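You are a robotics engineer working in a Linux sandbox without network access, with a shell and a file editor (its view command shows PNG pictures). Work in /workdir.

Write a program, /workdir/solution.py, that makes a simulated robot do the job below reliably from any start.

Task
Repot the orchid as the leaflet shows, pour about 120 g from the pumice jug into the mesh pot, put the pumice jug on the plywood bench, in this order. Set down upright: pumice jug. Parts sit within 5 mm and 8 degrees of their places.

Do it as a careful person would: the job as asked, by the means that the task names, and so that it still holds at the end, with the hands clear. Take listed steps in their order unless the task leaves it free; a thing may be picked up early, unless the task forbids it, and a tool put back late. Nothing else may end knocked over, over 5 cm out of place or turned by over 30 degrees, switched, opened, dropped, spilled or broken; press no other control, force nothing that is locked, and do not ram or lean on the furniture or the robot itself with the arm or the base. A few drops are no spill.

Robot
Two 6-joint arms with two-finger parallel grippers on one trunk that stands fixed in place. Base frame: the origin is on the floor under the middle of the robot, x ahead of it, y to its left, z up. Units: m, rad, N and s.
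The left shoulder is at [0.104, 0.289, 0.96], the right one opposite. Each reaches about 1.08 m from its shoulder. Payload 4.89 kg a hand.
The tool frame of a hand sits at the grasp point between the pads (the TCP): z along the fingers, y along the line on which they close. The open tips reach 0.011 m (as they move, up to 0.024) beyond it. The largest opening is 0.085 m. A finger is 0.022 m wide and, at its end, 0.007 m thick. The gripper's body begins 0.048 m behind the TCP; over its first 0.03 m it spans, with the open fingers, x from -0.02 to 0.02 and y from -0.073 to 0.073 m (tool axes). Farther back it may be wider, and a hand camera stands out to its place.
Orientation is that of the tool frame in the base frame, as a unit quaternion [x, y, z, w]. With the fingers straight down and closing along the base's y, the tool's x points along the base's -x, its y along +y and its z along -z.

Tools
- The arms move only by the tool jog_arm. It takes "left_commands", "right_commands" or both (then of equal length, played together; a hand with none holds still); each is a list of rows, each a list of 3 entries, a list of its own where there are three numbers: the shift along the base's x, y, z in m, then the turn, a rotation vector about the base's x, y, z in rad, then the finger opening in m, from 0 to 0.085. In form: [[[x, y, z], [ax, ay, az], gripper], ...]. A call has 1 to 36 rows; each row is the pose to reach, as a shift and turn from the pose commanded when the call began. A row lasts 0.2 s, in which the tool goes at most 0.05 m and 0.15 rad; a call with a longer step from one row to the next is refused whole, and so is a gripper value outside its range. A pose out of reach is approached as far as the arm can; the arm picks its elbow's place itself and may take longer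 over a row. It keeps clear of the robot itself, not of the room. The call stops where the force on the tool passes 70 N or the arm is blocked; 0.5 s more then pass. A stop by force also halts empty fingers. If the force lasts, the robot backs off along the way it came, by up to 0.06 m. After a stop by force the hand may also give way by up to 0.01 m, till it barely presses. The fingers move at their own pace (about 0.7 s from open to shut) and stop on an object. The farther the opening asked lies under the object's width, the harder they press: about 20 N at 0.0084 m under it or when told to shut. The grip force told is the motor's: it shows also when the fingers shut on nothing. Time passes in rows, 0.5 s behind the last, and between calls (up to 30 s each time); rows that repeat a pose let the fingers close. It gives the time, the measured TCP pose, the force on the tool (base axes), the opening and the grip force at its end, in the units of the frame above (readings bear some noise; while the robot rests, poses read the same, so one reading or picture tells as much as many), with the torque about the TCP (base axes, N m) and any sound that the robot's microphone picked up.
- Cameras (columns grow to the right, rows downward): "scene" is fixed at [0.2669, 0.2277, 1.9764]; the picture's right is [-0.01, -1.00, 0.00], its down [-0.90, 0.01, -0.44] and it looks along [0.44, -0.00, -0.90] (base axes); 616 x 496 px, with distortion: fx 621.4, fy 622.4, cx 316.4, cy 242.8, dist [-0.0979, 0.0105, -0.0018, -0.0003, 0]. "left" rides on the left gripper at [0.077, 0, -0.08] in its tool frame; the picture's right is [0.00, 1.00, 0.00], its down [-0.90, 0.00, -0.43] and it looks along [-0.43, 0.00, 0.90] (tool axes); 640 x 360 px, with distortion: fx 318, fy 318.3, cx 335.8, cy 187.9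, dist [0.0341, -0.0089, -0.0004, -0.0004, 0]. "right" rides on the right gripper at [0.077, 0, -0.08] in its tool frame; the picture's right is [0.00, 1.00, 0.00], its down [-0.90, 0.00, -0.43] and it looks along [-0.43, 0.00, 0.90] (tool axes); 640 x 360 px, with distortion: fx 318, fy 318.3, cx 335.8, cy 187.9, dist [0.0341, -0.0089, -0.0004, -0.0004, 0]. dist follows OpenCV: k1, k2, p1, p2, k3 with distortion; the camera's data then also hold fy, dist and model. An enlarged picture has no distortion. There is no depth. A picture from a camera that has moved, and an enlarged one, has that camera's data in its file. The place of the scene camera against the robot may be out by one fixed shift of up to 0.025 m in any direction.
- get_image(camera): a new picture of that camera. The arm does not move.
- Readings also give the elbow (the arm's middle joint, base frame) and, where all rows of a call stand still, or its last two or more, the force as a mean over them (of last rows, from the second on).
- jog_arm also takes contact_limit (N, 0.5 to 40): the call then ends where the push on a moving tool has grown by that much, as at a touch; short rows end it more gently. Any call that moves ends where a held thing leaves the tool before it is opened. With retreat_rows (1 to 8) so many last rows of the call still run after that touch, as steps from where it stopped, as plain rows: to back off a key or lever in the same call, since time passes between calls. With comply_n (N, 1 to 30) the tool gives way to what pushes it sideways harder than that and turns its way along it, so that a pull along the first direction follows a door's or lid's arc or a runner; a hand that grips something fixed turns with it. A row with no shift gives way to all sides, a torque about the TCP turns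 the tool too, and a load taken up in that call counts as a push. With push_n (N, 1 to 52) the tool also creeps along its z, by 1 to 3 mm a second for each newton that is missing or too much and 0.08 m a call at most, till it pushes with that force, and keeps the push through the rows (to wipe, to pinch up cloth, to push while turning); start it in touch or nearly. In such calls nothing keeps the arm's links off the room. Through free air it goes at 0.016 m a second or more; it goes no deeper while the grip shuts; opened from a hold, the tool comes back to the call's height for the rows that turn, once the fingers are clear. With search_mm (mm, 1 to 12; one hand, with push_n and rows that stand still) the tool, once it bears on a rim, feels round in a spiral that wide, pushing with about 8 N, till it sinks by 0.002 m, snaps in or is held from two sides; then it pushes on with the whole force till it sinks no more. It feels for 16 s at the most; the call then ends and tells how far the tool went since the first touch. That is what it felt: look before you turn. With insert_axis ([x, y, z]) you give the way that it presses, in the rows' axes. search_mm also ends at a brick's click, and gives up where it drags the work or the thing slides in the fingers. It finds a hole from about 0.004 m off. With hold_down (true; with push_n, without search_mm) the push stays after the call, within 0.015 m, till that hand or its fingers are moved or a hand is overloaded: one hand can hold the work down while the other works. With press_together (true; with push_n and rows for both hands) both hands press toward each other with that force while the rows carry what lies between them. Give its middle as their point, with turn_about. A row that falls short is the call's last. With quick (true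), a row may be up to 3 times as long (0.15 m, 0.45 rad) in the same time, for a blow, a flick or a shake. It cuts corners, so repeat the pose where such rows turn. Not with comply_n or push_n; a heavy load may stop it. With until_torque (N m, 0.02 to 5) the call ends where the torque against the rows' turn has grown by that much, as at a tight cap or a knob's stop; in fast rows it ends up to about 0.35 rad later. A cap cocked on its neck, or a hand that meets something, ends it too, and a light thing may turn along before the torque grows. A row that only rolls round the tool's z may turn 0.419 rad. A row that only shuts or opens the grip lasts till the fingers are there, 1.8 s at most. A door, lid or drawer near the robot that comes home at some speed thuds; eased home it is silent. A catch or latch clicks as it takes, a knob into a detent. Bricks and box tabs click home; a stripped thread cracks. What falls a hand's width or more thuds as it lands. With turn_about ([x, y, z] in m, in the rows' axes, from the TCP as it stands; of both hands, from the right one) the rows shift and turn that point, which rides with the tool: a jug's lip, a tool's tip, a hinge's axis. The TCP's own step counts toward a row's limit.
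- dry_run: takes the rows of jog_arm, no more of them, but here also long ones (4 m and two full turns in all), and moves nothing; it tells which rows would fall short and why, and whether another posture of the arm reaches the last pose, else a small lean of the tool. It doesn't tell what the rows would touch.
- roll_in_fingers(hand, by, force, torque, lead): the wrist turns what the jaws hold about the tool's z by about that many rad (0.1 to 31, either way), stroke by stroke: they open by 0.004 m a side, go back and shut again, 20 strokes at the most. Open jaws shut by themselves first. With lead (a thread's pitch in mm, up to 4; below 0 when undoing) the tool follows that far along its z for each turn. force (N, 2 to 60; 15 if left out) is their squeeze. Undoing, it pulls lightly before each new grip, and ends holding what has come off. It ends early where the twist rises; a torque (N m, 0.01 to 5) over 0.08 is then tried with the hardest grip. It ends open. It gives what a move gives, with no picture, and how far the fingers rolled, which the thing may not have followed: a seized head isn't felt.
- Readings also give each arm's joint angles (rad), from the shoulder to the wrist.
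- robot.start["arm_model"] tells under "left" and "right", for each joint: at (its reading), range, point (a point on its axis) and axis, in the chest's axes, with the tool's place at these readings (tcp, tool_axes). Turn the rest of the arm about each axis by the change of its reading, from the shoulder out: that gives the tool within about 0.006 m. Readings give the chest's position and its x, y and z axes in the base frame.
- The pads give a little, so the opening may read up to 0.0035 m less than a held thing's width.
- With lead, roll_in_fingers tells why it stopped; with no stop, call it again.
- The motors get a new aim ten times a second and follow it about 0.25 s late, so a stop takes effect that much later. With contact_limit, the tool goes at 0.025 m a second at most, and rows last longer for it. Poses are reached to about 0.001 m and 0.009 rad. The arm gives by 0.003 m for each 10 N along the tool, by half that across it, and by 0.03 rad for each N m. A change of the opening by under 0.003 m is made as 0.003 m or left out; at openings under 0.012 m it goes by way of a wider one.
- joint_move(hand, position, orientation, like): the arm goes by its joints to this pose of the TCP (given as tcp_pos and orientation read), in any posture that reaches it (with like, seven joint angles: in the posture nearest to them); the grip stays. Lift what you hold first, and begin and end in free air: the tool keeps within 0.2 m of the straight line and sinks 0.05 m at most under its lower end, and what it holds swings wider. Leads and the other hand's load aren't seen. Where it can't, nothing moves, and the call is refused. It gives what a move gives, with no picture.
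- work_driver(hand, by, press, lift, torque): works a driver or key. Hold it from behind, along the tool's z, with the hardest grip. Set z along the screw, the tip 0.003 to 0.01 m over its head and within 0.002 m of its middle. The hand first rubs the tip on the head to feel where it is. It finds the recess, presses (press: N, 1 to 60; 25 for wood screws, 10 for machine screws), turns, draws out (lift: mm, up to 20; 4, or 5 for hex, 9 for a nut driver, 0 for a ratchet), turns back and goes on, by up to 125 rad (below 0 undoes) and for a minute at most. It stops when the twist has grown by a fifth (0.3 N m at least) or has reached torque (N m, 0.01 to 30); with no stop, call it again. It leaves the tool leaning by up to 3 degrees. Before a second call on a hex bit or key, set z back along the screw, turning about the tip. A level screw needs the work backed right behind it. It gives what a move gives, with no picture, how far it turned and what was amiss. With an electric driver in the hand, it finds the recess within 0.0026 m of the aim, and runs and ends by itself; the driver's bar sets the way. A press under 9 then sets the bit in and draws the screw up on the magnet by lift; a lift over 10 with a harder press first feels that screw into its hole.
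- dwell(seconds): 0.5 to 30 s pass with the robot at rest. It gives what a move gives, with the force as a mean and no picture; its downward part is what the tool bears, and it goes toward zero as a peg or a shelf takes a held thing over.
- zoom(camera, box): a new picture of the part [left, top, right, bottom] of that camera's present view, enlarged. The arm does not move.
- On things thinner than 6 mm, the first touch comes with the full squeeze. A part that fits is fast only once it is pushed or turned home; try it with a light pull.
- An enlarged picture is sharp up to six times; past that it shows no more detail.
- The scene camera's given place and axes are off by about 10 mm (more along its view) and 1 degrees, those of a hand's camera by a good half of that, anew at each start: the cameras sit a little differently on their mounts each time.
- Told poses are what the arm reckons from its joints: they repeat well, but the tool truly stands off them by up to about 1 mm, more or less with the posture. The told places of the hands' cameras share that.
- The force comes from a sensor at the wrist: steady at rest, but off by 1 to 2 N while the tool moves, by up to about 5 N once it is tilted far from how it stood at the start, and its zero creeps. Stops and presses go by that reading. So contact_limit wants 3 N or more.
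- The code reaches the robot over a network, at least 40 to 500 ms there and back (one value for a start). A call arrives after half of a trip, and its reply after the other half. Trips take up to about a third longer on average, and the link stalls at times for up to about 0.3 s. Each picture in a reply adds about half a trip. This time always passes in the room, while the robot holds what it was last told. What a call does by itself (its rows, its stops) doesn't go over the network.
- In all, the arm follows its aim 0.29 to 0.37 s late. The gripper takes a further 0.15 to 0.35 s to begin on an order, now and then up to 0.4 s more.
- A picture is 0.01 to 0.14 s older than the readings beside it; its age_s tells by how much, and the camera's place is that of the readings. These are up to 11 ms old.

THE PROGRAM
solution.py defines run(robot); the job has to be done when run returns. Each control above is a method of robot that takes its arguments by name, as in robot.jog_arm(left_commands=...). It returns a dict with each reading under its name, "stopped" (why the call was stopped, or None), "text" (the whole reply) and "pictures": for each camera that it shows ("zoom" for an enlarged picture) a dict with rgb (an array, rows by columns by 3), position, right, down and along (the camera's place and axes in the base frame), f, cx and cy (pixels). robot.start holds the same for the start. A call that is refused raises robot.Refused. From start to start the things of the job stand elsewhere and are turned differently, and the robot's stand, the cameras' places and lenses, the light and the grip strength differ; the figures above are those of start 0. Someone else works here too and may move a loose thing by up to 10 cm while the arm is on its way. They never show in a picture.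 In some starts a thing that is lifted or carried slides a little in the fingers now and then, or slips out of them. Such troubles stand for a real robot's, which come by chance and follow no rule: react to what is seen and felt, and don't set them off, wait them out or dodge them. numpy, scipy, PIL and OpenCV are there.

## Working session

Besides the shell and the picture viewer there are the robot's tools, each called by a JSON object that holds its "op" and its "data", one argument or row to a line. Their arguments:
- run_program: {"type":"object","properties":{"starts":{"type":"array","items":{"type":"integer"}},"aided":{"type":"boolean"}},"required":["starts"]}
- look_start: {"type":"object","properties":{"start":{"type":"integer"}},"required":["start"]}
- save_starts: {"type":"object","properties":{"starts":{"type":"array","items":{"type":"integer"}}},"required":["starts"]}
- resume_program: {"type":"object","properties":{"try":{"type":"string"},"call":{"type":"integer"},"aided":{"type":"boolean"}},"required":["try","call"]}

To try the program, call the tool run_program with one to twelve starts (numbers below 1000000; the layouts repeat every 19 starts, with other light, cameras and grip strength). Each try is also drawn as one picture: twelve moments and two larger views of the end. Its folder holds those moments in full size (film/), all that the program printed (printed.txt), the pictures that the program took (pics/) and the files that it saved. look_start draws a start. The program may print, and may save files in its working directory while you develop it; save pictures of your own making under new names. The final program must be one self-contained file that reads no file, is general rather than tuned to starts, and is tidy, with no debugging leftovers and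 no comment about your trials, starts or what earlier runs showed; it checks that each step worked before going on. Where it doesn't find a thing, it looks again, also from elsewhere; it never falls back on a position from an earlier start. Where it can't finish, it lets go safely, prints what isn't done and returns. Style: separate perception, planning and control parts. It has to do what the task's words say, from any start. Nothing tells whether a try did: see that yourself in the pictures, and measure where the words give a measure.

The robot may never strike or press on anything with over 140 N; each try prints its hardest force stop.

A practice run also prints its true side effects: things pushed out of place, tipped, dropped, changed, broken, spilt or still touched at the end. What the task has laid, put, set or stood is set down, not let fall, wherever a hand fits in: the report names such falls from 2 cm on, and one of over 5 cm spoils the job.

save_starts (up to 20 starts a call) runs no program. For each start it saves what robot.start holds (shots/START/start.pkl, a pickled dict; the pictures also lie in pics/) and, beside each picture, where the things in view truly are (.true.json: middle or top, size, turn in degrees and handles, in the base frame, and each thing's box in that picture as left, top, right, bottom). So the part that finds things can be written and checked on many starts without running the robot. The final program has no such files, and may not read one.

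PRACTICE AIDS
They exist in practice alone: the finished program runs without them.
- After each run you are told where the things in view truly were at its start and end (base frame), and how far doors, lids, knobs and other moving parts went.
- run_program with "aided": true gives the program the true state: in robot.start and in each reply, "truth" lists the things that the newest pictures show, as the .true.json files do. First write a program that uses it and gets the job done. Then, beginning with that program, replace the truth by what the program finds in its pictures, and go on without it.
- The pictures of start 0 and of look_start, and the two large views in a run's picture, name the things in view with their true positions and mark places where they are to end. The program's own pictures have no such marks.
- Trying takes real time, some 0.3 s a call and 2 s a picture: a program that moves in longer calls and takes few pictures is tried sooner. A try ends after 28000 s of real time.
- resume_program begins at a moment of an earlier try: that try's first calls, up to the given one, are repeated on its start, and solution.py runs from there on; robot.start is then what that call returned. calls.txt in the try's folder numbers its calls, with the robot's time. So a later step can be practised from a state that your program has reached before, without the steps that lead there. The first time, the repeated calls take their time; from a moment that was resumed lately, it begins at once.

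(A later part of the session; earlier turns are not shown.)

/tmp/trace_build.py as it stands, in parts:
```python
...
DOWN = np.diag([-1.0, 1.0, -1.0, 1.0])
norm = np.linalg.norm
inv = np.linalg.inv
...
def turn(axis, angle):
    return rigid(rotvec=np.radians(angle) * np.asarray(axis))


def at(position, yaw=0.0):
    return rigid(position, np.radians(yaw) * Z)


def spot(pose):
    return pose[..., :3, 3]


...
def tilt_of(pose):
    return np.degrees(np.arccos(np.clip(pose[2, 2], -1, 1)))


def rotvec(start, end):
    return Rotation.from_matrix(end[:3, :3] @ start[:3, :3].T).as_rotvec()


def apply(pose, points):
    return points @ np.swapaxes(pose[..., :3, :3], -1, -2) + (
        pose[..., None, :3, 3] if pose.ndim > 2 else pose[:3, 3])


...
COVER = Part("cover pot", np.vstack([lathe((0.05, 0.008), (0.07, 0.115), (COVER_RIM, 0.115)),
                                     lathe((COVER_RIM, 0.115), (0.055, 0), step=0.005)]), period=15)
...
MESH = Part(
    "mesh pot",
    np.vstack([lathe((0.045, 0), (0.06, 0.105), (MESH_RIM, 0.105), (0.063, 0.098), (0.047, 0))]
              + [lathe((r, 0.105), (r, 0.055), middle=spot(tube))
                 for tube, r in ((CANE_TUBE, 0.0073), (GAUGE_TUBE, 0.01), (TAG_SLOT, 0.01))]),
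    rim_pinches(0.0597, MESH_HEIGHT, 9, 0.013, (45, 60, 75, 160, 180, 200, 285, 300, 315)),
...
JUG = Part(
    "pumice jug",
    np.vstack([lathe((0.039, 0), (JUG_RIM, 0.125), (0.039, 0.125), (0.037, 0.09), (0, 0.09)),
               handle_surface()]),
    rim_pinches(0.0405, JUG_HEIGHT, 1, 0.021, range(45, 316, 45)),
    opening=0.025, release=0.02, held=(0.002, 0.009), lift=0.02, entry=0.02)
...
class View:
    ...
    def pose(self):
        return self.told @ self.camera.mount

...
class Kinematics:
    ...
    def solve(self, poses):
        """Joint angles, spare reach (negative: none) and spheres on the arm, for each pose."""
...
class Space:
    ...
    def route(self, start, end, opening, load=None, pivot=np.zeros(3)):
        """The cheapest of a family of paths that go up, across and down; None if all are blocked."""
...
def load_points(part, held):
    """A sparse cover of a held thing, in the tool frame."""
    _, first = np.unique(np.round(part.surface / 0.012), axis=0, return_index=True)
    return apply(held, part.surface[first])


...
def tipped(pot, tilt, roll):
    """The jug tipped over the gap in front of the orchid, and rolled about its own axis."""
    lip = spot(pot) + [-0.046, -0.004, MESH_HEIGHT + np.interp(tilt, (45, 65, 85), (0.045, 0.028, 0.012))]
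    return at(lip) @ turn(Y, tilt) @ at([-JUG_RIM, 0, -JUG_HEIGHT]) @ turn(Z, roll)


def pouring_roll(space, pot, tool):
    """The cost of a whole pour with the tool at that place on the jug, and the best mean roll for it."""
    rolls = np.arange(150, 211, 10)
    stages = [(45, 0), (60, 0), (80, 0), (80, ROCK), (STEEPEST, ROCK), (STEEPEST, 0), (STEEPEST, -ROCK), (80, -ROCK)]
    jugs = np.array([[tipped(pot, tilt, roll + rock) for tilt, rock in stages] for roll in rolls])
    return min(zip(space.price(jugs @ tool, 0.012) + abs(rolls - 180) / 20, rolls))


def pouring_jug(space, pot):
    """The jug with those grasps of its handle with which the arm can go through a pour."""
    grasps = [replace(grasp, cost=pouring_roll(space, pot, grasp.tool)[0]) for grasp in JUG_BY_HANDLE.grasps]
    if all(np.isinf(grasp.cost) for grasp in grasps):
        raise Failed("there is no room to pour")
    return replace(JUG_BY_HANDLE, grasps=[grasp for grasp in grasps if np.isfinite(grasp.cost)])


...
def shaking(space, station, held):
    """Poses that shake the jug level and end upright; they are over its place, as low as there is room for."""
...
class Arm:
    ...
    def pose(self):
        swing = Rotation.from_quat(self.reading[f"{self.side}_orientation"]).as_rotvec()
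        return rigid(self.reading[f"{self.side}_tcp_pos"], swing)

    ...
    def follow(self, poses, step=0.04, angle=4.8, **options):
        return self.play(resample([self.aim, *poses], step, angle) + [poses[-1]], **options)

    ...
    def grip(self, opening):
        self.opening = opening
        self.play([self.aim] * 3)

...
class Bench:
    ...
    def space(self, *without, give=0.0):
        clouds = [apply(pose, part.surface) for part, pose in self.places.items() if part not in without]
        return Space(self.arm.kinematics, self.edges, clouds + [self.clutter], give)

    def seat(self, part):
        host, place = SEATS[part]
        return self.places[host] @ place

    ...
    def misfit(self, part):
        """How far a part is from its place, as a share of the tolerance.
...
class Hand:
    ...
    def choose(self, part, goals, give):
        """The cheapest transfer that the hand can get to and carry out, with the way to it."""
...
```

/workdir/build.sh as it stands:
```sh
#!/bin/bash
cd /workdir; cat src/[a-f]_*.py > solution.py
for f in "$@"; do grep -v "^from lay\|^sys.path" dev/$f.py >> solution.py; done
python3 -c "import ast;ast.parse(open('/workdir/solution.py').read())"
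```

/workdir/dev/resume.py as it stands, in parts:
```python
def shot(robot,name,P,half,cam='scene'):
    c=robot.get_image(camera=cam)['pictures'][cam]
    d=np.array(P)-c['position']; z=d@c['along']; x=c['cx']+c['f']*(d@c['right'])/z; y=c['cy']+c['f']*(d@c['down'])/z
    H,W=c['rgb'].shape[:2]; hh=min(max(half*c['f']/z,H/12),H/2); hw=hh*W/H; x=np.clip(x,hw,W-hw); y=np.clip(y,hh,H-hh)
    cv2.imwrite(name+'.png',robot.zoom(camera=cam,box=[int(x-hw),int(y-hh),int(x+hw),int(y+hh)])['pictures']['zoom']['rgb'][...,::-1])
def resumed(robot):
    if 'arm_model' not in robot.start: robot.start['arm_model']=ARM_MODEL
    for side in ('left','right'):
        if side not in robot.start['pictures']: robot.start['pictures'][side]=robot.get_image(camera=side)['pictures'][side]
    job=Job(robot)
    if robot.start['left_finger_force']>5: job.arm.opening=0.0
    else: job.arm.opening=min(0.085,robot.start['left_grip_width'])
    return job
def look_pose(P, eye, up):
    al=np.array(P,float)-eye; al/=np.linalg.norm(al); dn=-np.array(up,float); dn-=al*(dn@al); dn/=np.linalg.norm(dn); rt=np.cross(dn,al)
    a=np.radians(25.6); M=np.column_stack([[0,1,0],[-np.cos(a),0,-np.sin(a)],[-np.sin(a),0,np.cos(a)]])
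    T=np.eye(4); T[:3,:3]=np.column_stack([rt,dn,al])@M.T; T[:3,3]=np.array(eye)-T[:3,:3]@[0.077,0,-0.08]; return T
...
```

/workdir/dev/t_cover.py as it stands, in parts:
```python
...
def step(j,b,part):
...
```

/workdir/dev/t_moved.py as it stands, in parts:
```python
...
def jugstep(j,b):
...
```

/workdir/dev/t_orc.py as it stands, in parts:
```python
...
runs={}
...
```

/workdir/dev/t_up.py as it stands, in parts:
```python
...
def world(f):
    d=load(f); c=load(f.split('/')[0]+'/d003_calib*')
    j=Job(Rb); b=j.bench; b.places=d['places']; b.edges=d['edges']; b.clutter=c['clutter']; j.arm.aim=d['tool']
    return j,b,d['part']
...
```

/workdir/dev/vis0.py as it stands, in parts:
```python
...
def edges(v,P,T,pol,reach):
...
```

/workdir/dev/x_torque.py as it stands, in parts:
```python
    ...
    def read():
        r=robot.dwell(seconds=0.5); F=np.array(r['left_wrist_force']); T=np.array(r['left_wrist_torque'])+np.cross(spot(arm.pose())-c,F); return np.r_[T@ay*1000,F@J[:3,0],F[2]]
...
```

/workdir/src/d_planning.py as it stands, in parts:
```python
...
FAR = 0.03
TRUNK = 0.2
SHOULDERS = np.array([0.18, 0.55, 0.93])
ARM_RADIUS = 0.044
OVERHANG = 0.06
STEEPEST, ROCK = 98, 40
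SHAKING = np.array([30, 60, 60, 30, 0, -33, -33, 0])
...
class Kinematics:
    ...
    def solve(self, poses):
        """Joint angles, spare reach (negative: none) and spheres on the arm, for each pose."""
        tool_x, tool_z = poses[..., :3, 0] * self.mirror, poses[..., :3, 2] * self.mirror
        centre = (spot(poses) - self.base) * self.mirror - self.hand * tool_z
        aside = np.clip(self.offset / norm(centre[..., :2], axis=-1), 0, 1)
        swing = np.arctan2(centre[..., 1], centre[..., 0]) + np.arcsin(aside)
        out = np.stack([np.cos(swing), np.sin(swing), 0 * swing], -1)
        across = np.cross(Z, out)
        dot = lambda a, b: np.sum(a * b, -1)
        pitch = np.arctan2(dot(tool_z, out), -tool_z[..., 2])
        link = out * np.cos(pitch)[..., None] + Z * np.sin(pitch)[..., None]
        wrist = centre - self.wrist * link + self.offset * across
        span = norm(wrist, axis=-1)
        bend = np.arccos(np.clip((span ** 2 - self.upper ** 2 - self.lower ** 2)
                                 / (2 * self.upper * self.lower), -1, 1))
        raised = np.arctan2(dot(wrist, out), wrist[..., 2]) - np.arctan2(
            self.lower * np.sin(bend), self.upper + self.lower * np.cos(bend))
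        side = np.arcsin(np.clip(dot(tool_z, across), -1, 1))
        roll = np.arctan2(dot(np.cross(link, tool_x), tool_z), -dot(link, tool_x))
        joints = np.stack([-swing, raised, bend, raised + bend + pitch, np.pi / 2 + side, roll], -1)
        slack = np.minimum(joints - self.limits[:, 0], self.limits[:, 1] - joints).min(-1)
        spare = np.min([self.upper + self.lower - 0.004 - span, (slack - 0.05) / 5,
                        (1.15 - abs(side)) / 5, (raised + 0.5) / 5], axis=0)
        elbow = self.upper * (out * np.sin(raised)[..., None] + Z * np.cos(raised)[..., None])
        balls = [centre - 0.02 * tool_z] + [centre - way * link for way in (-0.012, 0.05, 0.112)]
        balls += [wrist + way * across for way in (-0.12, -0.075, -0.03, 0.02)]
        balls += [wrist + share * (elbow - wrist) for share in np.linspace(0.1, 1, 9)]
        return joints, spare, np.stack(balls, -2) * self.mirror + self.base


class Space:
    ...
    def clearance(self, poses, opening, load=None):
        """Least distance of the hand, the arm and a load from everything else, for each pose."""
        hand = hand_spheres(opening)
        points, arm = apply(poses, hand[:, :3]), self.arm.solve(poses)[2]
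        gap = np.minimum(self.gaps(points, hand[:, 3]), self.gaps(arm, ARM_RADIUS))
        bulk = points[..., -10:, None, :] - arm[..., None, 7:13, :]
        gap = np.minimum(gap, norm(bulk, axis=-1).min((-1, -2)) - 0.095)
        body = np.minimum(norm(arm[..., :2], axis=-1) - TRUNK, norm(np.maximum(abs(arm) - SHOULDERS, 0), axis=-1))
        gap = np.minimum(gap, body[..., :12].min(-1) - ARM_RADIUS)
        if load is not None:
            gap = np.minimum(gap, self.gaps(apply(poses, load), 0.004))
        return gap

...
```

```bash
cd /workdir; grep -n "edges" runs/065_start240/log.txt; head -4 runs/065_start240/calls.txt; cat > dev/r237.py <<'E'
def run(robot):
    np.set_printoptions(precision=0,suppress=True,linewidth=200)
    job=resumed(robot)
    FRONT=0.62
    def gaps(arm):
        b=arm.kinematics.solve(arm.pose())[2]
        return np.hypot(FRONT-b[:,0],np.maximum(0,np.maximum(b[:,2]-0.74,0.72-b[:,2])))*1000
    def probe(arm,y,dz,R,name):
        K=arm.kinematics
        def put(x):
            T=at([x,y,0.735+dz])@R@at(K.hand*Z); return T
        x=FRONT-0.13
        arm.follow([at(-0.03*X)@put(x),put(x)],0.03)
        while x<FRONT:
            x+=0.004 if x>FRONT-0.09 else 0.012; arm.follow([put(x)])
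            t=arm.reading['text']
            if 'leant' in t or arm.reading['stopped'] or norm(spot(arm.pose())-spot(arm.aim))>0.002:
                print(name,y,dz,'centre gap',round((FRONT-x)*1000),gaps(arm)[:9],[l for l in t.split('\n') if 'leant' in l or 'stopped' in l],(spot(arm.pose())-spot(arm.aim))*1000,arm.reading[arm.side+'_wrist_force']); break
        else: print(name,y,dz,'free')
        arm.follow([put(FRONT-0.16)],0.02)
    a=job.arm; a.grip(0.02)
    a.follow([at([0.45,0.3,1.1],180)@DOWN.copy()@turn(Z,180),at([0.45,0.3,0.7])@DOWN])
    for dz in (0.09,0.06,0.03,0.0,-0.04,-0.07):
        probe(a,0.3,dz,DOWN,'down')
    a.follow([at([0.42,0.3,1.1])@DOWN])
    w=job.watcher; w.grip(0.02)
    w.follow([at([0.42,-0.7,1.15],0)@DOWN,at([0.42,-0.75,0.7])@DOWN])
    for dz in (0.0,-0.05):
        probe(w,-0.78,dz,DOWN,'right swung')
E
./build.sh resume r237
```

```text
9:  127 mount [ 2.5 -2.5 -5. ] [ 1.4 -0.1 -1. ] edges [600.  532.  739.7] cover [879.7 159.8 739.7] yaw 0.0 tilt 0.0
1 5.1 s jog_arm
2 6.6 s jog_arm
3 8.7 s jog_arm
4 8.7 s get_image
```

{"op": "resume_program", "data": {
  "try": "065_start240",
  "call": 2
}}

```text
start 240: the program ran to its end; ended at 174 s after 130 calls; force stops 0; side effects: none; picture: runs/069_start240/film.png
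truly, at the start (base frame, m): pot riser middle [0.701, 0.029, 0.75], turned -34.0 degrees; mesh pot middle [0.856, -0.013, 0.793], turned -172.0 degrees; air cone middle [0.791, 0.28, 0.764], turned 96.0 degrees; potbound orchid middle [0.964, 0.358, 0.869], turned -88.0 degrees; green cane middle [0.738, 0.349, 0.846], turned -90.0 degrees; water level gauge middle [0.735, 0.301, 0.791], turned -90.0 degrees; yellow name tag middle [0.736, 0.251, 0.791], turned -90.0 degrees; pumice jug middle [0.722, -0.144, 0.803], turned -85.0 degrees; plywood bench top [0.96, -0.179, 0.74], turned -90.0 degrees
truly, at the end (base frame, m): pot riser middle [0.701, 0.029, 0.75], turned -34.0 degrees; mesh pot middle [0.856, -0.013, 0.793], turned -172.0 degrees; air cone middle [0.791, 0.28, 0.764], turned 96.0 degrees; potbound orchid middle [0.964, 0.358, 0.869], turned -88.0 degrees; green cane middle [0.738, 0.349, 0.846], turned -90.0 degrees; water level gauge middle [0.735, 0.301, 0.791], turned -90.0 degrees; yellow name tag middle [0.736, 0.251, 0.791], turned -90.0 degrees; pumice jug middle [0.722, -0.144, 0.803], turned -85.0 degrees; plywood bench top [0.96, -0.179, 0.74], turned -90.0 degrees
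down 0.3 0.09 centre gap 38 [117.  94. 131. 182. 172. 173. 174. 176. 201.] [] [-4.  1. -1.] [-12.8, -0.3, -1.0]
down 0.3 0.06 centre gap 46 [ 93.  70. 118. 175. 164. 165. 167. 168. 186.] [] [-2. -0. -1.] [-7.6, 0.6, -2.1]
down 0.3 0.03 centre gap 46 [ 65.  43. 100. 161. 149. 151. 152. 153. 167.] ['the left wrist leant on something, up to 19 N'] [-1.  1.  0.] [-0.3, 0.0, -0.1]
down 0.3 0.0 centre gap 46 [ 50.  36.  98. 160. 148. 150. 151. 152. 157.] ['the left wrist leant on something, up to 49 N'] [-3.  0.  0.] [-0.4, 0.1, -0.1]
down 0.3 -0.04 centre gap 46 [ 49.  44. 102. 162. 151. 152. 154. 155. 153.] ['the left wrist leant on something, up to 43 N'] [-2.  1.  0.] [-0.4, 0.2, 0.1]
down 0.3 -0.07 centre gap 42 [ 56.  64. 109. 165. 154. 155. 156. 158. 148.] ['the left wrist leant on something, up to 23 N'] [-2.  1. -1.] [-0.9, 0.4, 0.0]
right swung -0.78 0.0 centre gap 46 [ 50.  40.  82. 124. 126. 159. 192. 229. 225.] ['the right wrist leant on something, up to 65 N'] [-4.  1.  1.] [-0.1, -0.1, 0.4]
right swung -0.78 -0.05 centre gap 46 [ 49.  52.  88. 127. 129. 162. 194. 231. 220.] ['the right wrist leant on something, up to 41 N'] [-2.  1.  0.] [-0.1, 0.2, 0.6]
```

```bash
cd /workdir/dev; for f in t_plan.py t_moved.py t_show.py t_orc.py mkworlds.py; do echo "### $f"; cat $f; done; grep -n "ARM_RADIUS\|OVERHANG" ../src/*.py
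```

```text
### t_plan.py
exec(''.join(open(f'/workdir/{f}.py').read() for f in ('src/a_geometry','src/b_kit','src/d_planning','dev/world0')))
for s in map(int,sys.argv[1:]):
    st=pickle.load(open(f'/workdir/shots/{s}/start.pkl','rb')); K=Kinematics(st,'left'); T=layout(s)
    if len([n for n in TRUTH.values() if n in T])<8: print(s,'missing',[n for n in TRUTH.values() if n not in T]); continue
    W,bench,cl=true_world(T); C=W[COVER]; M=C@at(0.028*Z); print('start',s,spot(C))
    for part,goals in ((RISER,[C@at(0.008*Z,90)]),(MESH,[M]),(CONE,[M@at(0.004*Z,-62)]),(ORCHID,[M@at(0.004*Z,-90)]),(CANE,[M@CANE_TUBE@at(0.052*Z)]),(GAUGE,[M@GAUGE_TUBE@at(0.057*Z)]),(TAG,[M@TAG_SLOT@at(0.067*Z)])):
        t=time.time(); sp=Space(K,bench,[cl]+[apply(P,p.surface) for p,P in W.items() if p is not part])
        pl=next(plan_transfers(sp,part,W[part],[(g,0) for g in goals],part.grasps,part.lift,part.entry),None); t1=time.time()-t
        if pl is None: print('  ',part.name,'NO PLAN'); W[part]=goals[0]; continue
        r=sp.route(pl.lift[-1],pl.entry[0],part.held[1],load_points(part,pl.held),spot(pl.held))
        print('  ',part.name,'tool yaw/tilt %.0f/%.0f -> %.0f/%.0f'%(yaw_of(pl.lift[0]@DOWN),180-tilt_of(pl.lift[0]),yaw_of(pl.entry[-1]@DOWN),180-tilt_of(pl.entry[-1])),'gaps %.1f %.1f'%(sp.clearance(pl.approach,part.opening).min()*1000,sp.clearance(pl.retreat,part.release).min()*1000),'route',None if r is None else (len(r),round(r[:,2,3].max(),3)),'%.1fs %.1fs'%(t1,time.time()-t-t1))
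        W[part]=pl.goal
### t_moved.py
from t_cover import *
def moved(b,part):
    home=b.places[part]; sp=b.space(part,*([OLD_POT] if part==ORCHID else []))
    shape=(OLD_POT if part==ORCHID else part).surface; rad=np.percentile(norm(shape[:,:2],axis=1),90)
    for _ in range(500):
        P=at(rng.uniform(0.05,0.1)*toward(rng.uniform(0,360)))@home
        pts=apply(P,np.vstack([shape,part.surface]))
        if sp.tree.query(pts)[0].min()>0.012 and P[0,3]-rad>b.edges[0]+0.015 and P[1,3]+rad<b.edges[1]-0.012: return P
def jugstep(j,b):
    jug=pouring_jug(b.space(JUG),b.places[MESH]); out=[]
    if taking_cost(b.space(JUG),jug,b.places[JUG])>min(g.cost for g in jug.grasps)+1:
        st=jug_stations(b.space(JUG),jug,b.places[COVER])
        c=j.hand.choose(JUG,st,0) or j.hand.choose(JUG,st,0.004)
        if not c: return 'X'
        b.places[JUG]=c[0].goal; out.append('moved')
    c=j.hand.choose(jug,[(b.places[JUG],0)],0) or j.hand.choose(jug,[(b.places[JUG],0)],0.004)
    return ' '.join(out+['ok' if c else 'X'])
if __name__=='__main__':
  runs={}
  for r in sorted(glob.glob('/workdir/runs/*_start*')):
    if glob.glob(r+'/d003_calib*') and glob.glob(r+'/*look_pumicejug*') and r[14:17] not in ('054','055','056','057'): runs[int(r.split('start')[1])%19]=r
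  print(sorted(runs)); runs=list(runs.values())
  for name in sys.argv[2:]:
    part=PARTS[name]; res=Counter(); t0=time.time(); bad=[]
    for k in range(int(sys.argv[1])):
        r=runs[k%len(runs)]; fs=sorted(glob.glob(r+'/*look_'+name.replace(' ','')+'*'))
        if not fs: continue
        j,b,_=world(fs[0].replace('/workdir/runs/','')); P=moved(b,part)
        if P is None: continue
        b.note(part,P); j.arm.aim=OVERVIEW[0]; out=[]
        if part==JUG: out=[jugstep(j,b)]
        else:
          for n in range(3):
            plan,give=step(j,b,part)
            if plan is None: out.append('X'); break
            b.places[part]=plan.goal; out.append(('seat' if b.misfit(part)<0.5 else 'via')+('*' if give else ''))
            if b.misfit(part)<0.5: break
        if 'X' in out[-1]: bad.append((fs[0],P)); print('  BAD',fs[0][14:],fmt(P),(spot(P)-spot(b.places[COVER]))*1000,flush=True)
        res[' '.join(out)]+=1
    print(name,dict(res),round(time.time()-t0),'s',flush=True); pickle.dump(bad,open(f'/tmp/badm_{name[:3]}.pkl','wb'))
### t_show.py
from t_orc import *
for k,r in sorted(runs.items()):
    f=[x for x in sorted(glob.glob(r+'/*near_pumicejug*'))][-1]
    j,b,part=world(f[14:]); sp=b.space(JUG); jug=pouring_jug(sp,b.places[MESH]); c=j.hand.choose(jug,[(b.places[JUG],0)],0)
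    if not c: print(k,'no'); continue
    held=c[0].held; S=shaking(sp,b.places[JUG],held); show=S[-1]
    over=at(spot(show)+0.39*Z,60)@DOWN@inv(j.watcher.lens); way=np.array(resample([WATCHING,over],0.03,5))
    rs=Space(j.watcher.kinematics,b.edges,[sp.tree.data]); 
    R=np.concatenate([j.watcher.kinematics.solve(way)[2],apply(way,hand_spheres(0.085)[:,:3])],1).reshape(-1,3)
    T=show@inv(held); Lp=np.vstack([j.arm.kinematics.solve(T)[2],apply(T,hand_spheres(0.012)[-10:,:3])])
    print(k,fmt(b.places[JUG]),'show',(spot(show)-spot(b.places[JUG]))*1000,'side',np.sign(rotvec(show,S[0])@show[:3,0]),'tooltilt',round(tilt_of(T)),'R strain',rs.strain(way).round(2),'clear',(rs.clearance(way,0.085).min()*1000).round(),'arms',round(cKDTree(R).query(Lp)[0].min()*1000))
### t_orc.py
from t_cover import *
runs={}
for r in sorted(glob.glob('/workdir/runs/*_start*')):
    if glob.glob(r+'/d003_calib*') and glob.glob(r+'/*look_pumicejug*') and r[14:17] not in ('054','055','056','057'): runs[int(r.split('start')[1])%19]=r
if __name__=='__main__':
  for k,r in sorted(runs.items()):
    j,b,part=world(sorted(glob.glob(r+'/*look_orchid*'))[0][14:]); out=[]
    for lift,entry in ((0.085,0.11),(0.105,0.135)):
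        c=j.hand.choose(replace(ORCHID,lift=lift,entry=entry),[(b.seat(ORCHID),0)],0)
        if c: p=c[0]; out.append(np.array([tilt_of(T@p.held) for T in (p.lift[0],p.lift[-1],p.entry[0],p.entry[-1])]+[180-tilt_of(inv(p.held))]))
        else: out.append('X')
    print(k,spot(b.places[ORCHID])*1000,*out)
### mkworlds.py
from off import *
W={}
for f in sorted(glob.glob('/workdir/runs/04[2-5]*/d002_calib*')):
    s=int(f.split('/')[3].split('start')[1]); d=load(f.replace('d002_calib','d001_survey')); c=load(f); V=d['views']; cam=V[0].camera; cam.wood=Camera().wood; balance(cam,V); cam.mount=c['mount']
    C=spot(c['places'][COVER]); e,cl=survey_bench(V,C[2],c['places'])
    W[s]=dict(edges=e,clutter=cl,places={p.name:P for p,P in c['places'].items()})
pickle.dump(W,open('worlds.pkl','wb')); print(sorted(W),sorted({s%19 for s in W}))
../src/d_planning.py:9:ARM_RADIUS = 0.044
../src/d_planning.py:10:OVERHANG = 0.06
../src/d_planning.py:96:            beside = self.bench[1] + OVERHANG - points[..., 1]
../src/d_planning.py:104:        gap = np.minimum(self.gaps(points, hand[:, 3]), self.gaps(arm, ARM_RADIUS))
../src/d_planning.py:108:        gap = np.minimum(gap, body[..., :12].min(-1) - ARM_RADIUS)
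../src/f_job.py:124:        places = places[(places[:, 0] > self.edges[0]) & (places[:, 1] < self.edges[1] + OVERHANG)]
```

```bash
cd /workdir/dev; cat t_cover.py | head -30; cat > t_all.py <<'E'
from t_orc import *
from t_moved import jugstep
sel=[int(a) for a in sys.argv[1:]] or sorted(runs)
for k in sel:
    r=runs[k]; out=[]; t0=time.time()
    for name in ('riser','meshpot','aircone','orchid','cane','gauge','nametag'):
        j,b,part=world(sorted(glob.glob(r+'/*look_'+name+'*'))[0][14:]); o=''
        for n in range(3):
            plan,give=step(j,b,part)
            if plan is None: o+='X'; break
            b.places[part]=plan.goal; o+=('s' if b.misfit(part)<0.5 else 'v')+('*' if give else '')
            if b.misfit(part)<0.5: break
        out.append(o)
    j,b,part=world(sorted(glob.glob(r+'/*look_pumicejug*'))[0][14:])
    try:
        o=jugstep(j,b); sp=b.space(JUG); jug=pouring_jug(sp,b.places[MESH]); c=j.hand.choose(jug,[(b.places[JUG],0)],0)
        held=c[0].held; S=shaking(sp,b.places[JUG],held); cost,roll=pouring_roll(sp,b.places[MESH],inv(held))
        way=sp.route(S[-1]@inv(held),tipped(b.places[MESH],45,roll)@inv(held),0.012,load_points(JUG,held),spot(held))
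        o+=f" grasps {len(jug.grasps)} tilt {tilt_of(inv(held)):.0f} cost {cost:.2f} roll {roll} st {(spot(b.places[JUG])[:2]*1000).round()} show {((spot(S[-1])-spot(b.places[JUG]))*1000).round()} sw {np.sign(rotvec(S[-1],S[0])@S[-1][:3,0])} route {way is not None and round(apply(way@held,JUG.surface)[...,2].min(-1).max()-0.74,3)}"
    except Exception as e: o='FAIL '+repr(e)
    print(k,(spot(b.places[COVER])[:2]*1000).round(),*out,'|',o,round(time.time()-t0),flush=True)
E
(python3 t_all.py 0 1 2 3 4 5 6 7 8 9 > /tmp/a1.txt &  python3 t_all.py 10 11 12 13 14 15 16 17 18 > /tmp/a2.txt; wait); cat /tmp/a1.txt /tmp/a2.txt | tee /tmp/base.txt
```

```text
from t_up import *
rng=np.random.default_rng(int(os.environ.get('SEED',0)))
def sample(b,part):
    home=b.places[part]; sp=b.space(part)
    for _ in range(500):
        mid=spot(home)+np.r_[rng.normal(size=2)*0.07,0]+rng.uniform(0,0.5)*(spot(b.seat(part))-spot(home))
        roll=rng.uniform(0,360) if part==MESH else rng.choice([90,-90]) if part==ORCHID else rng.choice([0,180]) if part==TAG else 180
        P=turn(Z,rng.uniform(0,360))@turn(Y,FALLEN[part][0])@turn(Z,roll)@at(-part.height/2*Z)
        P=at([*mid[:2],b.level()-apply(P,part.surface)[:,2].min()])@P
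        pts=apply(P,part.surface)
        if part==ORCHID:
            P=at((b.level()-pts[part.surface[:,2]<0.07][:,2].min())*Z)@P; pts=apply(P,part.surface)
        if sp.tree.query(pts)[0].min()>0.003 and mid[0]>b.edges[0]+0.02 and mid[1]<b.edges[1]-0.02: return P
def step(j,b,part):
    h=j.hand
    if part==CANE and b.fallen(part):
        P=b.places[part]; P=min(P,end_for_end(part,P),key=partial(taking_cost,b.space(part),*PICKED_UP[part])); b.places[part]=P@turn(Z,bearing(P[2]))
    for give in (0,0.004):
        for n,offer in enumerate(h.offers(part)):
            c=h.choose(*offer,give)
            if c: return c[0],give
    return None,None
if __name__=='__main__':
  runs=sorted(glob.glob('/workdir/runs/05[13]_start*'))
  for name in sys.argv[2:]:
    part=PARTS[name]; res=Counter(); t0=time.time(); bad=[]
    for k in range(int(sys.argv[1])):
        r=runs[k%len(runs)]; fs=sorted(glob.glob(r+'/*look_'+name.replace(' ','')+'*'))
        if not fs: continue
        j,b,_=world(fs[0].replace('/workdir/runs/','')); b.homes[part]=b.places[part]; b.places[part]=P=sample(b,part); j.arm.aim=OVERVIEW[0]; out=[]
0 [881. 262.] s vs s s s s s | moved ok grasps 5 tilt 85 cost 0.41 roll 180 st [702. -58.] show [ 0.  0. 30.] sw 1.0 route 0.108 11
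1 [780. 261.] s s s s s s s | moved ok grasps 8 tilt 95 cost 0.50 roll 190 st [631. -59.] show [ 0.  0. 30.] sw 1.0 route 0.105 11
2 [779. 161.] s s s s s s s | moved ok grasps 6 tilt 90 cost 0.50 roll 190 st [ 594. -159.] show [ 0.  0. 30.] sw 1.0 route 0.105 11
3 [731. 162.] s s vs s s s s | moved ok grasps 7 tilt 95 cost 0.56 roll 190 st [ 583. -158.] show [ 0.  0. 30.] sw -1.0 route 0.107 19
4 [730. 261.] s s s s s s s | moved ok grasps 8 tilt 100 cost 1.01 roll 200 st [608. -29.] show [ 0.  0. 30.] sw 1.0 route 0.107 11
5 [780. 162.] s s s s s s s | moved ok grasps 6 tilt 90 cost 0.50 roll 190 st [ 606. -158.] show [ 0.  0. 30.] sw 1.0 route 0.106 11
6 [881. 161.] s s vs s s s s | moved ok grasps 3 tilt 75 cost 0.00 roll 180 st [ 702. -159.] show [ 0.  0. 30.] sw 1.0 route 0.107 21
7 [679. 162.] s s s s s s s | moved ok grasps 8 tilt 105 cost 1.55 roll 200 st [ 510. -128.] show [ 0.  0. 30.] sw -1.0 route 0.101 13
8 [680. 213.] s s s s s s s | moved ok grasps 8 tilt 105 cost 1.78 roll 200 st [ 535. -107.] show [ 0.  0. 30.] sw -1.0 route 0.102 15
9 [680. 161.] s s s s s s s | moved ok grasps 8 tilt 105 cost 1.43 roll 200 st [560. -99.] show [ 0.  0. 30.] sw -1.0 route 0.12 12
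10 [781. 210.] s s s s s s s | moved ok grasps 8 tilt 95 cost 0.53 roll 190 st [ 606. -110.] show [ 0.  0. 30.] sw 1.0 route 0.105 12
11 [780. 162.] s s s s s s s | ok grasps 6 tilt 95 cost 0.95 roll 190 st [ 637. -143.] show [ 0.  0. 30.] sw 1.0 route 0.106 10
12 [880. 160.] s s s s s s s | moved ok grasps 3 tilt 80 cost 0.34 roll 180 st [ 690. -160.] show [ 0.  0. 30.] sw 1.0 route 0.107 9
13 [779. 161.] s s s s s s s | moved ok grasps 6 tilt 85 cost 0.13 roll 180 st [ 606. -159.] show [ 0.  0. 30.] sw 1.0 route 0.107 12
14 [830. 212.] s s s s s s s | moved ok grasps 6 tilt 90 cost 0.57 roll 170 st [ 654. -108.] show [ 0.  0. 30.] sw 1.0 route 0.108 10
15 [831. 262.] s s s s s s s | moved ok grasps 7 tilt 95 cost 0.55 roll 190 st [654. -58.] show [ 0.  0. 30.] sw 1.0 route 0.105 15
16 [729. 161.] s s s s s s s | moved ok grasps 7 tilt 95 cost 0.54 roll 190 st [ 583. -159.] show [ 0.  0. 30.] sw -1.0 route 0.106 13
17 [730. 162.] s s s s s s s | moved ok grasps 6 tilt 95 cost 0.63 roll 190 st [ 583. -158.] show [ 0.  0. 30.] sw -1.0 route 0.106 10
18 [880. 161.] s s s s s s s | moved ok grasps 3 tilt 75 cost 0.00 roll 180 st [ 702. -159.] show [ 0.  0. 30.] sw 1.0 route 0.107 8
```

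```bash
cd /workdir; cp -r src /tmp/src_before_radii; python3 - <<'E'
p='src/d_planning.py'; s=open(p).read()
s=s.replace("""TRUNK = 0.2
SHOULDERS = np.array([0.18, 0.55, 0.93])
ARM_RADIUS = 0.044
OVERHANG = 0.06
""","""TRUNK = 0.195
SHOULDERS = np.array([0.175, 0.545, 0.925])
WRIST_RADIUS, FOREARM_RADIUS = 0.05, 0.071
ARM_RADII = np.repeat([WRIST_RADIUS, FOREARM_RADIUS], [7, 9])
OVERHANG = 0.07
""")
s=s.replace("""        balls = [centre - 0.02 * tool_z] + [centre - way * link for way in (-0.012, 0.05, 0.112)]
        balls += [wrist + way * across for way in (-0.12, -0.075, -0.03, 0.02)]
        balls += [wrist + share * (elbow - wrist) for share in np.linspace(0.1, 1, 9)]
""","""        balls = [centre + way * tool_z for way in (0.045, 0, -0.045)]
        balls += [centre - way * link for way in (0.05, 0.112)] + [wrist - way * across for way in (0.12, 0.07)]
        balls += [wrist + share * (elbow - wrist) for share in np.linspace(0, 1, 9)]
""")
s=s.replace("self.gaps(arm, ARM_RADIUS))","self.gaps(arm, ARM_RADII))")
s=s.replace("arm[..., None, 7:13, :]","arm[..., None, 7:12, :]")
s=s.replace("body[..., :12].min(-1) - ARM_RADIUS)","body[..., :11].min(-1) - WRIST_RADIUS)")
open(p,'w').write(s)
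E
cd dev; (python3 t_all.py 0 1 2 3 4 5 6 7 8 9 > /tmp/a1.txt &  python3 t_all.py 10 11 12 13 14 15 16 17 18 > /tmp/a2.txt; wait); cat /tmp/a1.txt /tmp/a2.txt
```

```text
0 [881. 262.] vvv vs s s s s s | moved ok grasps 5 tilt 85 cost 0.41 roll 180 st [702. -58.] show [ 0.  0. 30.] sw 1.0 route 0.108 12
1 [780. 261.] s s s s s s s | moved ok grasps 8 tilt 95 cost 0.50 roll 190 st [631. -59.] show [ 0.  0. 30.] sw -1.0 route 0.105 11
2 [779. 161.] vvv s X s s s s | moved ok grasps 6 tilt 95 cost 0.89 roll 170 st [619. -69.] show [ 0.  0. 30.] sw 1.0 route 0.106 13
3 [731. 162.] s s vs s s s s | moved ok grasps 7 tilt 100 cost 1.35 roll 190 st [558. -98.] show [ 0.  0. 30.] sw -1.0 route 0.105 18
4 [730. 261.] s s s s s s s | moved ok grasps 8 tilt 100 cost 1.01 roll 160 st [608. -29.] show [ 0.  0. 30.] sw 1.0 route 0.109 12
5 [780. 162.] vvv s s s s s s | moved ok grasps 6 tilt 95 cost 0.97 roll 190 st [631. -98.] show [ 0.  0. 30.] sw 1.0 route 0.106 14
6 [881. 161.] s s vs s s s s | moved ok grasps 3 tilt 80 cost 0.34 roll 180 st [ 702. -159.] show [ 0.  0. 30.] sw 1.0 route 0.107 21
7 [679. 162.] s s s s s s s | moved ok grasps 8 tilt 105 cost 1.55 roll 200 st [510. -98.] show [ 0. 60. 30.] sw -1.0 route 0.12 14
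8 [680. 213.] s s s s s s s | moved ok grasps 8 tilt 105 cost 1.78 roll 160 st [ 510. -107.] show [ 0. 60. 30.] sw -1.0 route 0.105 16
9 [680. 161.] s s s s s s s | moved ok grasps 8 tilt 105 cost 1.43 roll 200 st [510. -99.] show [ 0. 60. 30.] sw -1.0 route 0.12 13
10 [781. 210.] vvv s s s s s s | moved ok grasps 8 tilt 95 cost 0.53 roll 190 st [ 631. -110.] show [ 0. 30. 30.] sw 1.0 route 0.107 15
11 [780. 162.] s s s s s s s | moved ok grasps 6 tilt 95 cost 0.95 roll 190 st [631. -98.] show [ 0.  0. 30.] sw 1.0 route 0.106 13
12 [880. 160.] s s s s s s s | moved ok grasps 3 tilt 80 cost 0.34 roll 180 st [ 690. -160.] show [ 0.  0. 30.] sw 1.0 route 0.107 9
13 [779. 161.] s s s s s s s | moved ok grasps 6 tilt 95 cost 0.96 roll 190 st [631. -99.] show [ 0.  0. 30.] sw 1.0 route 0.107 11
14 [830. 212.] s s s s s s s | moved ok grasps 6 tilt 90 cost 0.57 roll 170 st [ 654. -108.] show [ 0.  0. 30.] sw 1.0 route 0.108 10
15 [831. 262.] s s s s s s s | moved ok grasps 7 tilt 95 cost 0.55 roll 190 st [654. -58.] show [ 0.  0. 30.] sw 1.0 route 0.105 15
16 [729. 161.] vvv s s s s s s | moved ok grasps 7 tilt 100 cost 1.19 roll 190 st [558. -99.] show [ 0.  0. 30.] sw -1.0 route 0.104 14
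17 [730. 162.] vvv s s s s s s | moved ok grasps 6 tilt 100 cost 1.67 roll 190 st [558. -98.] show [ 0.  0. 30.] sw -1.0 route 0.104 12
18 [880. 161.] s s s s s s s | moved ok grasps 3 tilt 80 cost 0.34 roll 180 st [ 702. -129.] show [ 0.  0. 30.] sw 1.0 route 0.107 8
```

```bash
cd /workdir/dev; cat > t_ris.py <<'E'
from t_orc import *
for k,name in ((0,'riser'),(2,'riser'),(5,'riser'),(10,'riser'),(16,'riser'),(17,'riser'),(2,'aircone')):
    r=runs[k]; j,b,part=world(sorted(glob.glob(r+'/*look_'+name+'*'))[0][14:])
    mod.ARM_RADII[:]=0.044
    c=j.hand.choose(part,[(b.seat(part),0)],0)
    mod.ARM_RADII[:]=[0.05]*7+[0.071]*9
    if not c: print(k,'none'); continue
    p=c[0]
    for nm,path in (('approach',p.approach),('entry',p.entry)):
        B=j.arm.kinematics.solve(path)[2]
        res=[]
        for q,P in b.places.items():
            if q==part: continue
            g=cKDTree(apply(P,q.surface)).query(B)[0]-mod.ARM_RADII
            if g.min()<0.01: i=np.unravel_index(g.argmin(),g.shape); res.append((q.name,round(g.min()*1000),int(i[1]),(B[i]*1000).round(),fmt(P)))
        g=cKDTree(b.clutter).query(B)[0]-mod.ARM_RADII
        if g.min()<0.01: res.append(('clutter',round(g.min()*1000)))
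        g=b.edges[1]+OVERHANG-B[...,1]-mod.ARM_RADII
        if g.min()<0.01: res.append(('side',round(g.min()*1000)))
        print(k,r[14:],name,nm,res)
E
python3 t_ris.py
```

```text
0 065_start247 riser approach []
0 065_start247 riser entry [('orchid', -23, 7, array([ 760.,  383., 1000.]), '[814.8 439.2 743.4] yaw -88.7 tilt 0.8')]
2 061_start230 riser approach []
2 061_start230 riser entry [('orchid', -14, 7, array([ 730.,  324., 1036.]), '[735.3 392.2 742.2] yaw -102.5 tilt 2.3')]
5 060_start233 riser approach []
5 060_start233 riser entry [('orchid', -16, 7, array([ 679.,  296., 1001.]), '[736.3 338.3 742.6] yaw -71.9 tilt 0.7')]
10 061_start238 riser approach []
10 061_start238 riser entry [('orchid', -14, 7, array([ 671.,  339., 1001.]), '[715.5 416.3 743.7] yaw -73.4 tilt 0.5')]
16 065_start244 riser approach []
16 065_start244 riser entry [('orchid', -14, 7, array([624., 326., 999.]), '[727.0 388.8 742.9] yaw -118.8 tilt 0.5'), ('cane', -7, 7, array([624., 326., 999.]), '[583.0 350.8 747.1] yaw 10.0 tilt 2.0')]
17 062_start245 riser approach []
17 062_start245 riser entry [('orchid', -17, 7, array([ 683.,  326., 1037.]), '[700.6 370.0 742.2] yaw -111.6 tilt 0.1')]
2 061_start230 aircone approach [('orchid', -21, 8, array([ 769.,  421., 1045.]), '[735.3 392.2 742.2] yaw -102.5 tilt 2.3'), ('clutter', 7)]
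2 061_start230 aircone entry []
```

```bash
cd /workdir; cat > dev/r237.py <<'E'
def run(robot):
    np.set_printoptions(precision=0,suppress=True,linewidth=200)
    job=resumed(robot); arm=job.arm; K=arm.kinematics; arm.grip(0.02)
    top=np.array([0.7405,0.347,0.946])
    def put(p,pitch,share):
        T=at([0.9,0.2,1.2],-5)@turn(Y,-pitch)@DOWN
        for _ in range(12):
            b=K.solve(T)[2]; T=at(p-(b[7]+share*(b[-1]-b[7])))@T
        return T
    z=0.1; arm.follow([put(top+0.2*Z,70,0),put(top+z*Z,70,0)],0.02)
    while z>0.03:
        z-=0.003; arm.follow([put(top+z*Z,70,0)])
        t=arm.reading['text']; b=K.solve(arm.pose())[2]*1000
        hit='leant' in t or arm.reading['stopped'] or norm(spot(arm.pose())-spot(arm.aim))>0.002
        if hit or z<0.033: print(round(z,3),b[7],b[-1],[l for l in t.split('\n') if 'leant' in l or 'stopped' in l],(spot(arm.pose())-spot(arm.aim))*1000); break
    r=robot.get_image(camera='right')['pictures']['right']
    job.watcher.follow([look_pose(top,np.array([0.55,-0.1,0.93]),Z)])
    shot(robot,'right',top,0.1,'right')
E
./build.sh resume r237
```

```text
(no output)
```

{"op": "resume_program", "data": {
  "try": "065_start240",
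  "call": 2
}}

```text
start 240: the program ran to its end; ended at 36 s after 21 calls; force stops 0; side effects: rp stake is still touched; picture: runs/070_start240/film.png
truly, at the start (base frame, m): pot riser middle [0.701, 0.029, 0.75], turned -34.0 degrees; mesh pot middle [0.856, -0.013, 0.793], turned -172.0 degrees; air cone middle [0.791, 0.28, 0.764], turned 96.0 degrees; potbound orchid middle [0.964, 0.358, 0.869], turned -88.0 degrees; green cane middle [0.738, 0.349, 0.846], turned -90.0 degrees; water level gauge middle [0.735, 0.301, 0.791], turned -90.0 degrees; yellow name tag middle [0.736, 0.251, 0.791], turned -90.0 degrees; pumice jug middle [0.722, -0.144, 0.803], turned -85.0 degrees; plywood bench top [0.96, -0.179, 0.74], turned -90.0 degrees
truly, at the end (base frame, m): pot riser middle [0.701, 0.029, 0.75], turned -34.0 degrees; mesh pot middle [0.856, -0.013, 0.793], turned -172.0 degrees; air cone middle [0.791, 0.28, 0.764], turned 96.0 degrees; potbound orchid middle [0.964, 0.358, 0.869], turned -88.0 degrees; green cane middle [0.738, 0.349, 0.846], turned -90.0 degrees; water level gauge middle [0.735, 0.301, 0.791], turned -90.0 degrees; yellow name tag middle [0.736, 0.251, 0.791], turned -90.0 degrees; pumice jug middle [0.722, -0.144, 0.803], turned -85.0 degrees; plywood bench top [0.96, -0.179, 0.74], turned -90.0 degrees; glazed cover pot middle [0.88, 0.161, 0.798], turned -90.0 degrees; red riser middle [0.75, -0.254, 0.784], turned -90.0 degrees; outgrown clear pot middle [0.964, 0.354, 0.776], turned -88.0 degrees; green riser middle [0.75, -0.306, 0.807], turned -90.0 degrees; leaflet middle [1.168, 0.042, 0.873], turned -83.0 degrees; blue riser middle [0.75, -0.358, 0.799], turned -90.0 degrees; yellow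 riser middle [0.75, -0.41, 0.792], turned -90.0 degrees
0.061 [ 740.  347. 1009.] [ 403.  383. 1207.] ['the left forearm leant on something, up to 14 N'] [-1.  0.  3.]
```

```bash
cd /workdir; cat > dev/r237.py <<'E'
def run(robot):
    np.set_printoptions(precision=0,suppress=True,linewidth=200)
    job=resumed(robot); arm=job.arm; K=arm.kinematics; arm.grip(0.02)
    top=np.array([0.7405,0.347,0.946])
    def put(p,pitch,along,side):
        T=at([0.9,0.2,1.2],-5)@turn(Y,-pitch)@DOWN
        for _ in range(12):
            b=K.solve(T)[2]; ac=(b[7]-b[5])/0.12; out=np.cross(ac,Z); T=at(p-(b[7]+along*out+side*ac))@T
        return T
    for along,side,pitch in ((0,0.025,70),(0,-0.025,70),(0,0.045,70),(0,-0.045,70),(0,-0.085,70),(0,-0.13,70),(0.03,0,70),(-0.03,0,70),(-0.08,0,75),(-0.14,0,85)):
        z=0.08-0.5*min(along,0); arm.follow([put(top+0.16*Z,pitch,along,side),put(top+z*Z,pitch,along,side)],0.02)
        while z>-0.06:
            z-=0.003; arm.follow([put(top+z*Z,pitch,along,side)])
            t=arm.reading['text']; b=K.solve(arm.pose())[2]*1000
            hit='leant' in t or arm.reading['stopped'] or norm(spot(arm.pose())-spot(arm.aim))>0.002
            if hit or z<-0.055:
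                u=(b[-1]-b[7])/norm(b[-1]-b[7]); ac=(b[7]-b[5])/120; d=top*1000-b[7]
                print(along,side,'dz',round(b[7][2]-946),'u,ac,n',np.array([d@u,d@ac,d@np.cross(u,ac)]),[l for l in t.split('\n') if 'leant' in l or 'stopped' in l]); break
        arm.follow([put(top+0.16*Z,pitch,along,side)],0.02)
E
./build.sh resume r237
```

```text
(no output)
```

{"op": "resume_program", "data": {
  "try": "065_start240",
  "call": 2
}}

```text
start 240: the program ran to its end; ended at 253 s after 211 calls; force stops 0; side effects: none; picture: runs/071_start240/film.png
truly, at the start (base frame, m): pot riser middle [0.701, 0.029, 0.75], turned -34.0 degrees; mesh pot middle [0.856, -0.013, 0.793], turned -172.0 degrees; air cone middle [0.791, 0.28, 0.764], turned 96.0 degrees; potbound orchid middle [0.964, 0.358, 0.869], turned -88.0 degrees; green cane middle [0.738, 0.349, 0.846], turned -90.0 degrees; water level gauge middle [0.735, 0.301, 0.791], turned -90.0 degrees; yellow name tag middle [0.736, 0.251, 0.791], turned -90.0 degrees; pumice jug middle [0.722, -0.144, 0.803], turned -85.0 degrees; plywood bench top [0.96, -0.179, 0.74], turned -90.0 degrees
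truly, at the end (base frame, m): pot riser middle [0.701, 0.029, 0.75], turned -34.0 degrees; mesh pot middle [0.856, -0.013, 0.793], turned -172.0 degrees; air cone middle [0.791, 0.28, 0.764], turned 96.0 degrees; potbound orchid middle [0.964, 0.358, 0.869], turned -88.0 degrees; green cane middle [0.74, 0.356, 0.846], turned -82.0 degrees; water level gauge middle [0.735, 0.301, 0.791], turned -90.0 degrees; yellow name tag middle [0.736, 0.251, 0.791], turned -90.0 degrees; pumice jug middle [0.722, -0.144, 0.803], turned -85.0 degrees; plywood bench top [0.96, -0.179, 0.74], turned -90.0 degrees; leaflet middle [1.168, 0.042, 0.873], turned -83.0 degrees; glazed cover pot middle [0.88, 0.161, 0.798], turned -90.0 degrees; outgrown clear pot middle [0.964, 0.354, 0.776], turned -88.0 degrees; blue riser middle [0.75, -0.358, 0.799], turned -90.0 degrees; yellow riser middle [0.75, -0.41, 0.792], turned -90.0 degrees; green riser middle [0.75, -0.306, 0.807], turned -90.0 degrees
0 0.025 dz 56 u,ac,n [-29.  25.  48.] ['the left forearm leant on something, up to 14 N']
0 -0.025 dz 61 u,ac,n [-31. -25.  53.] ['the left forearm leant on something, up to 9 N']
0 0.045 dz -44 u,ac,n [ 28.  45. -34.] ['the left forearm leant on something, up to 10 N']
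0 -0.045 dz 60 u,ac,n [-31. -45.  51.] ['the left forearm leant on something, up to 6 N']
0 -0.085 dz 38 u,ac,n [-21. -85.  32.] ['the left forearm leant on something, up to 19 N']
0 -0.13 dz 59 u,ac,n [ -32. -130.   50.] ['the left forearm leant on something, up to 19 N']
0.03 0 dz 53 u,ac,n [-56.  -0.  26.] ['the left forearm leant on something, up to 6 N']
-0.03 0 dz 49 u,ac,n [ 3. -0. 57.] ['the left forearm leant on something, up to 13 N']
-0.08 0 dz 34 u,ac,n [63. -0. 59.] ['the left forearm leant on something, up to 13 N']
-0.14 0 dz 31 u,ac,n [131.  -2.  33.] ['the left forearm leant on something, up to 11 N']
```

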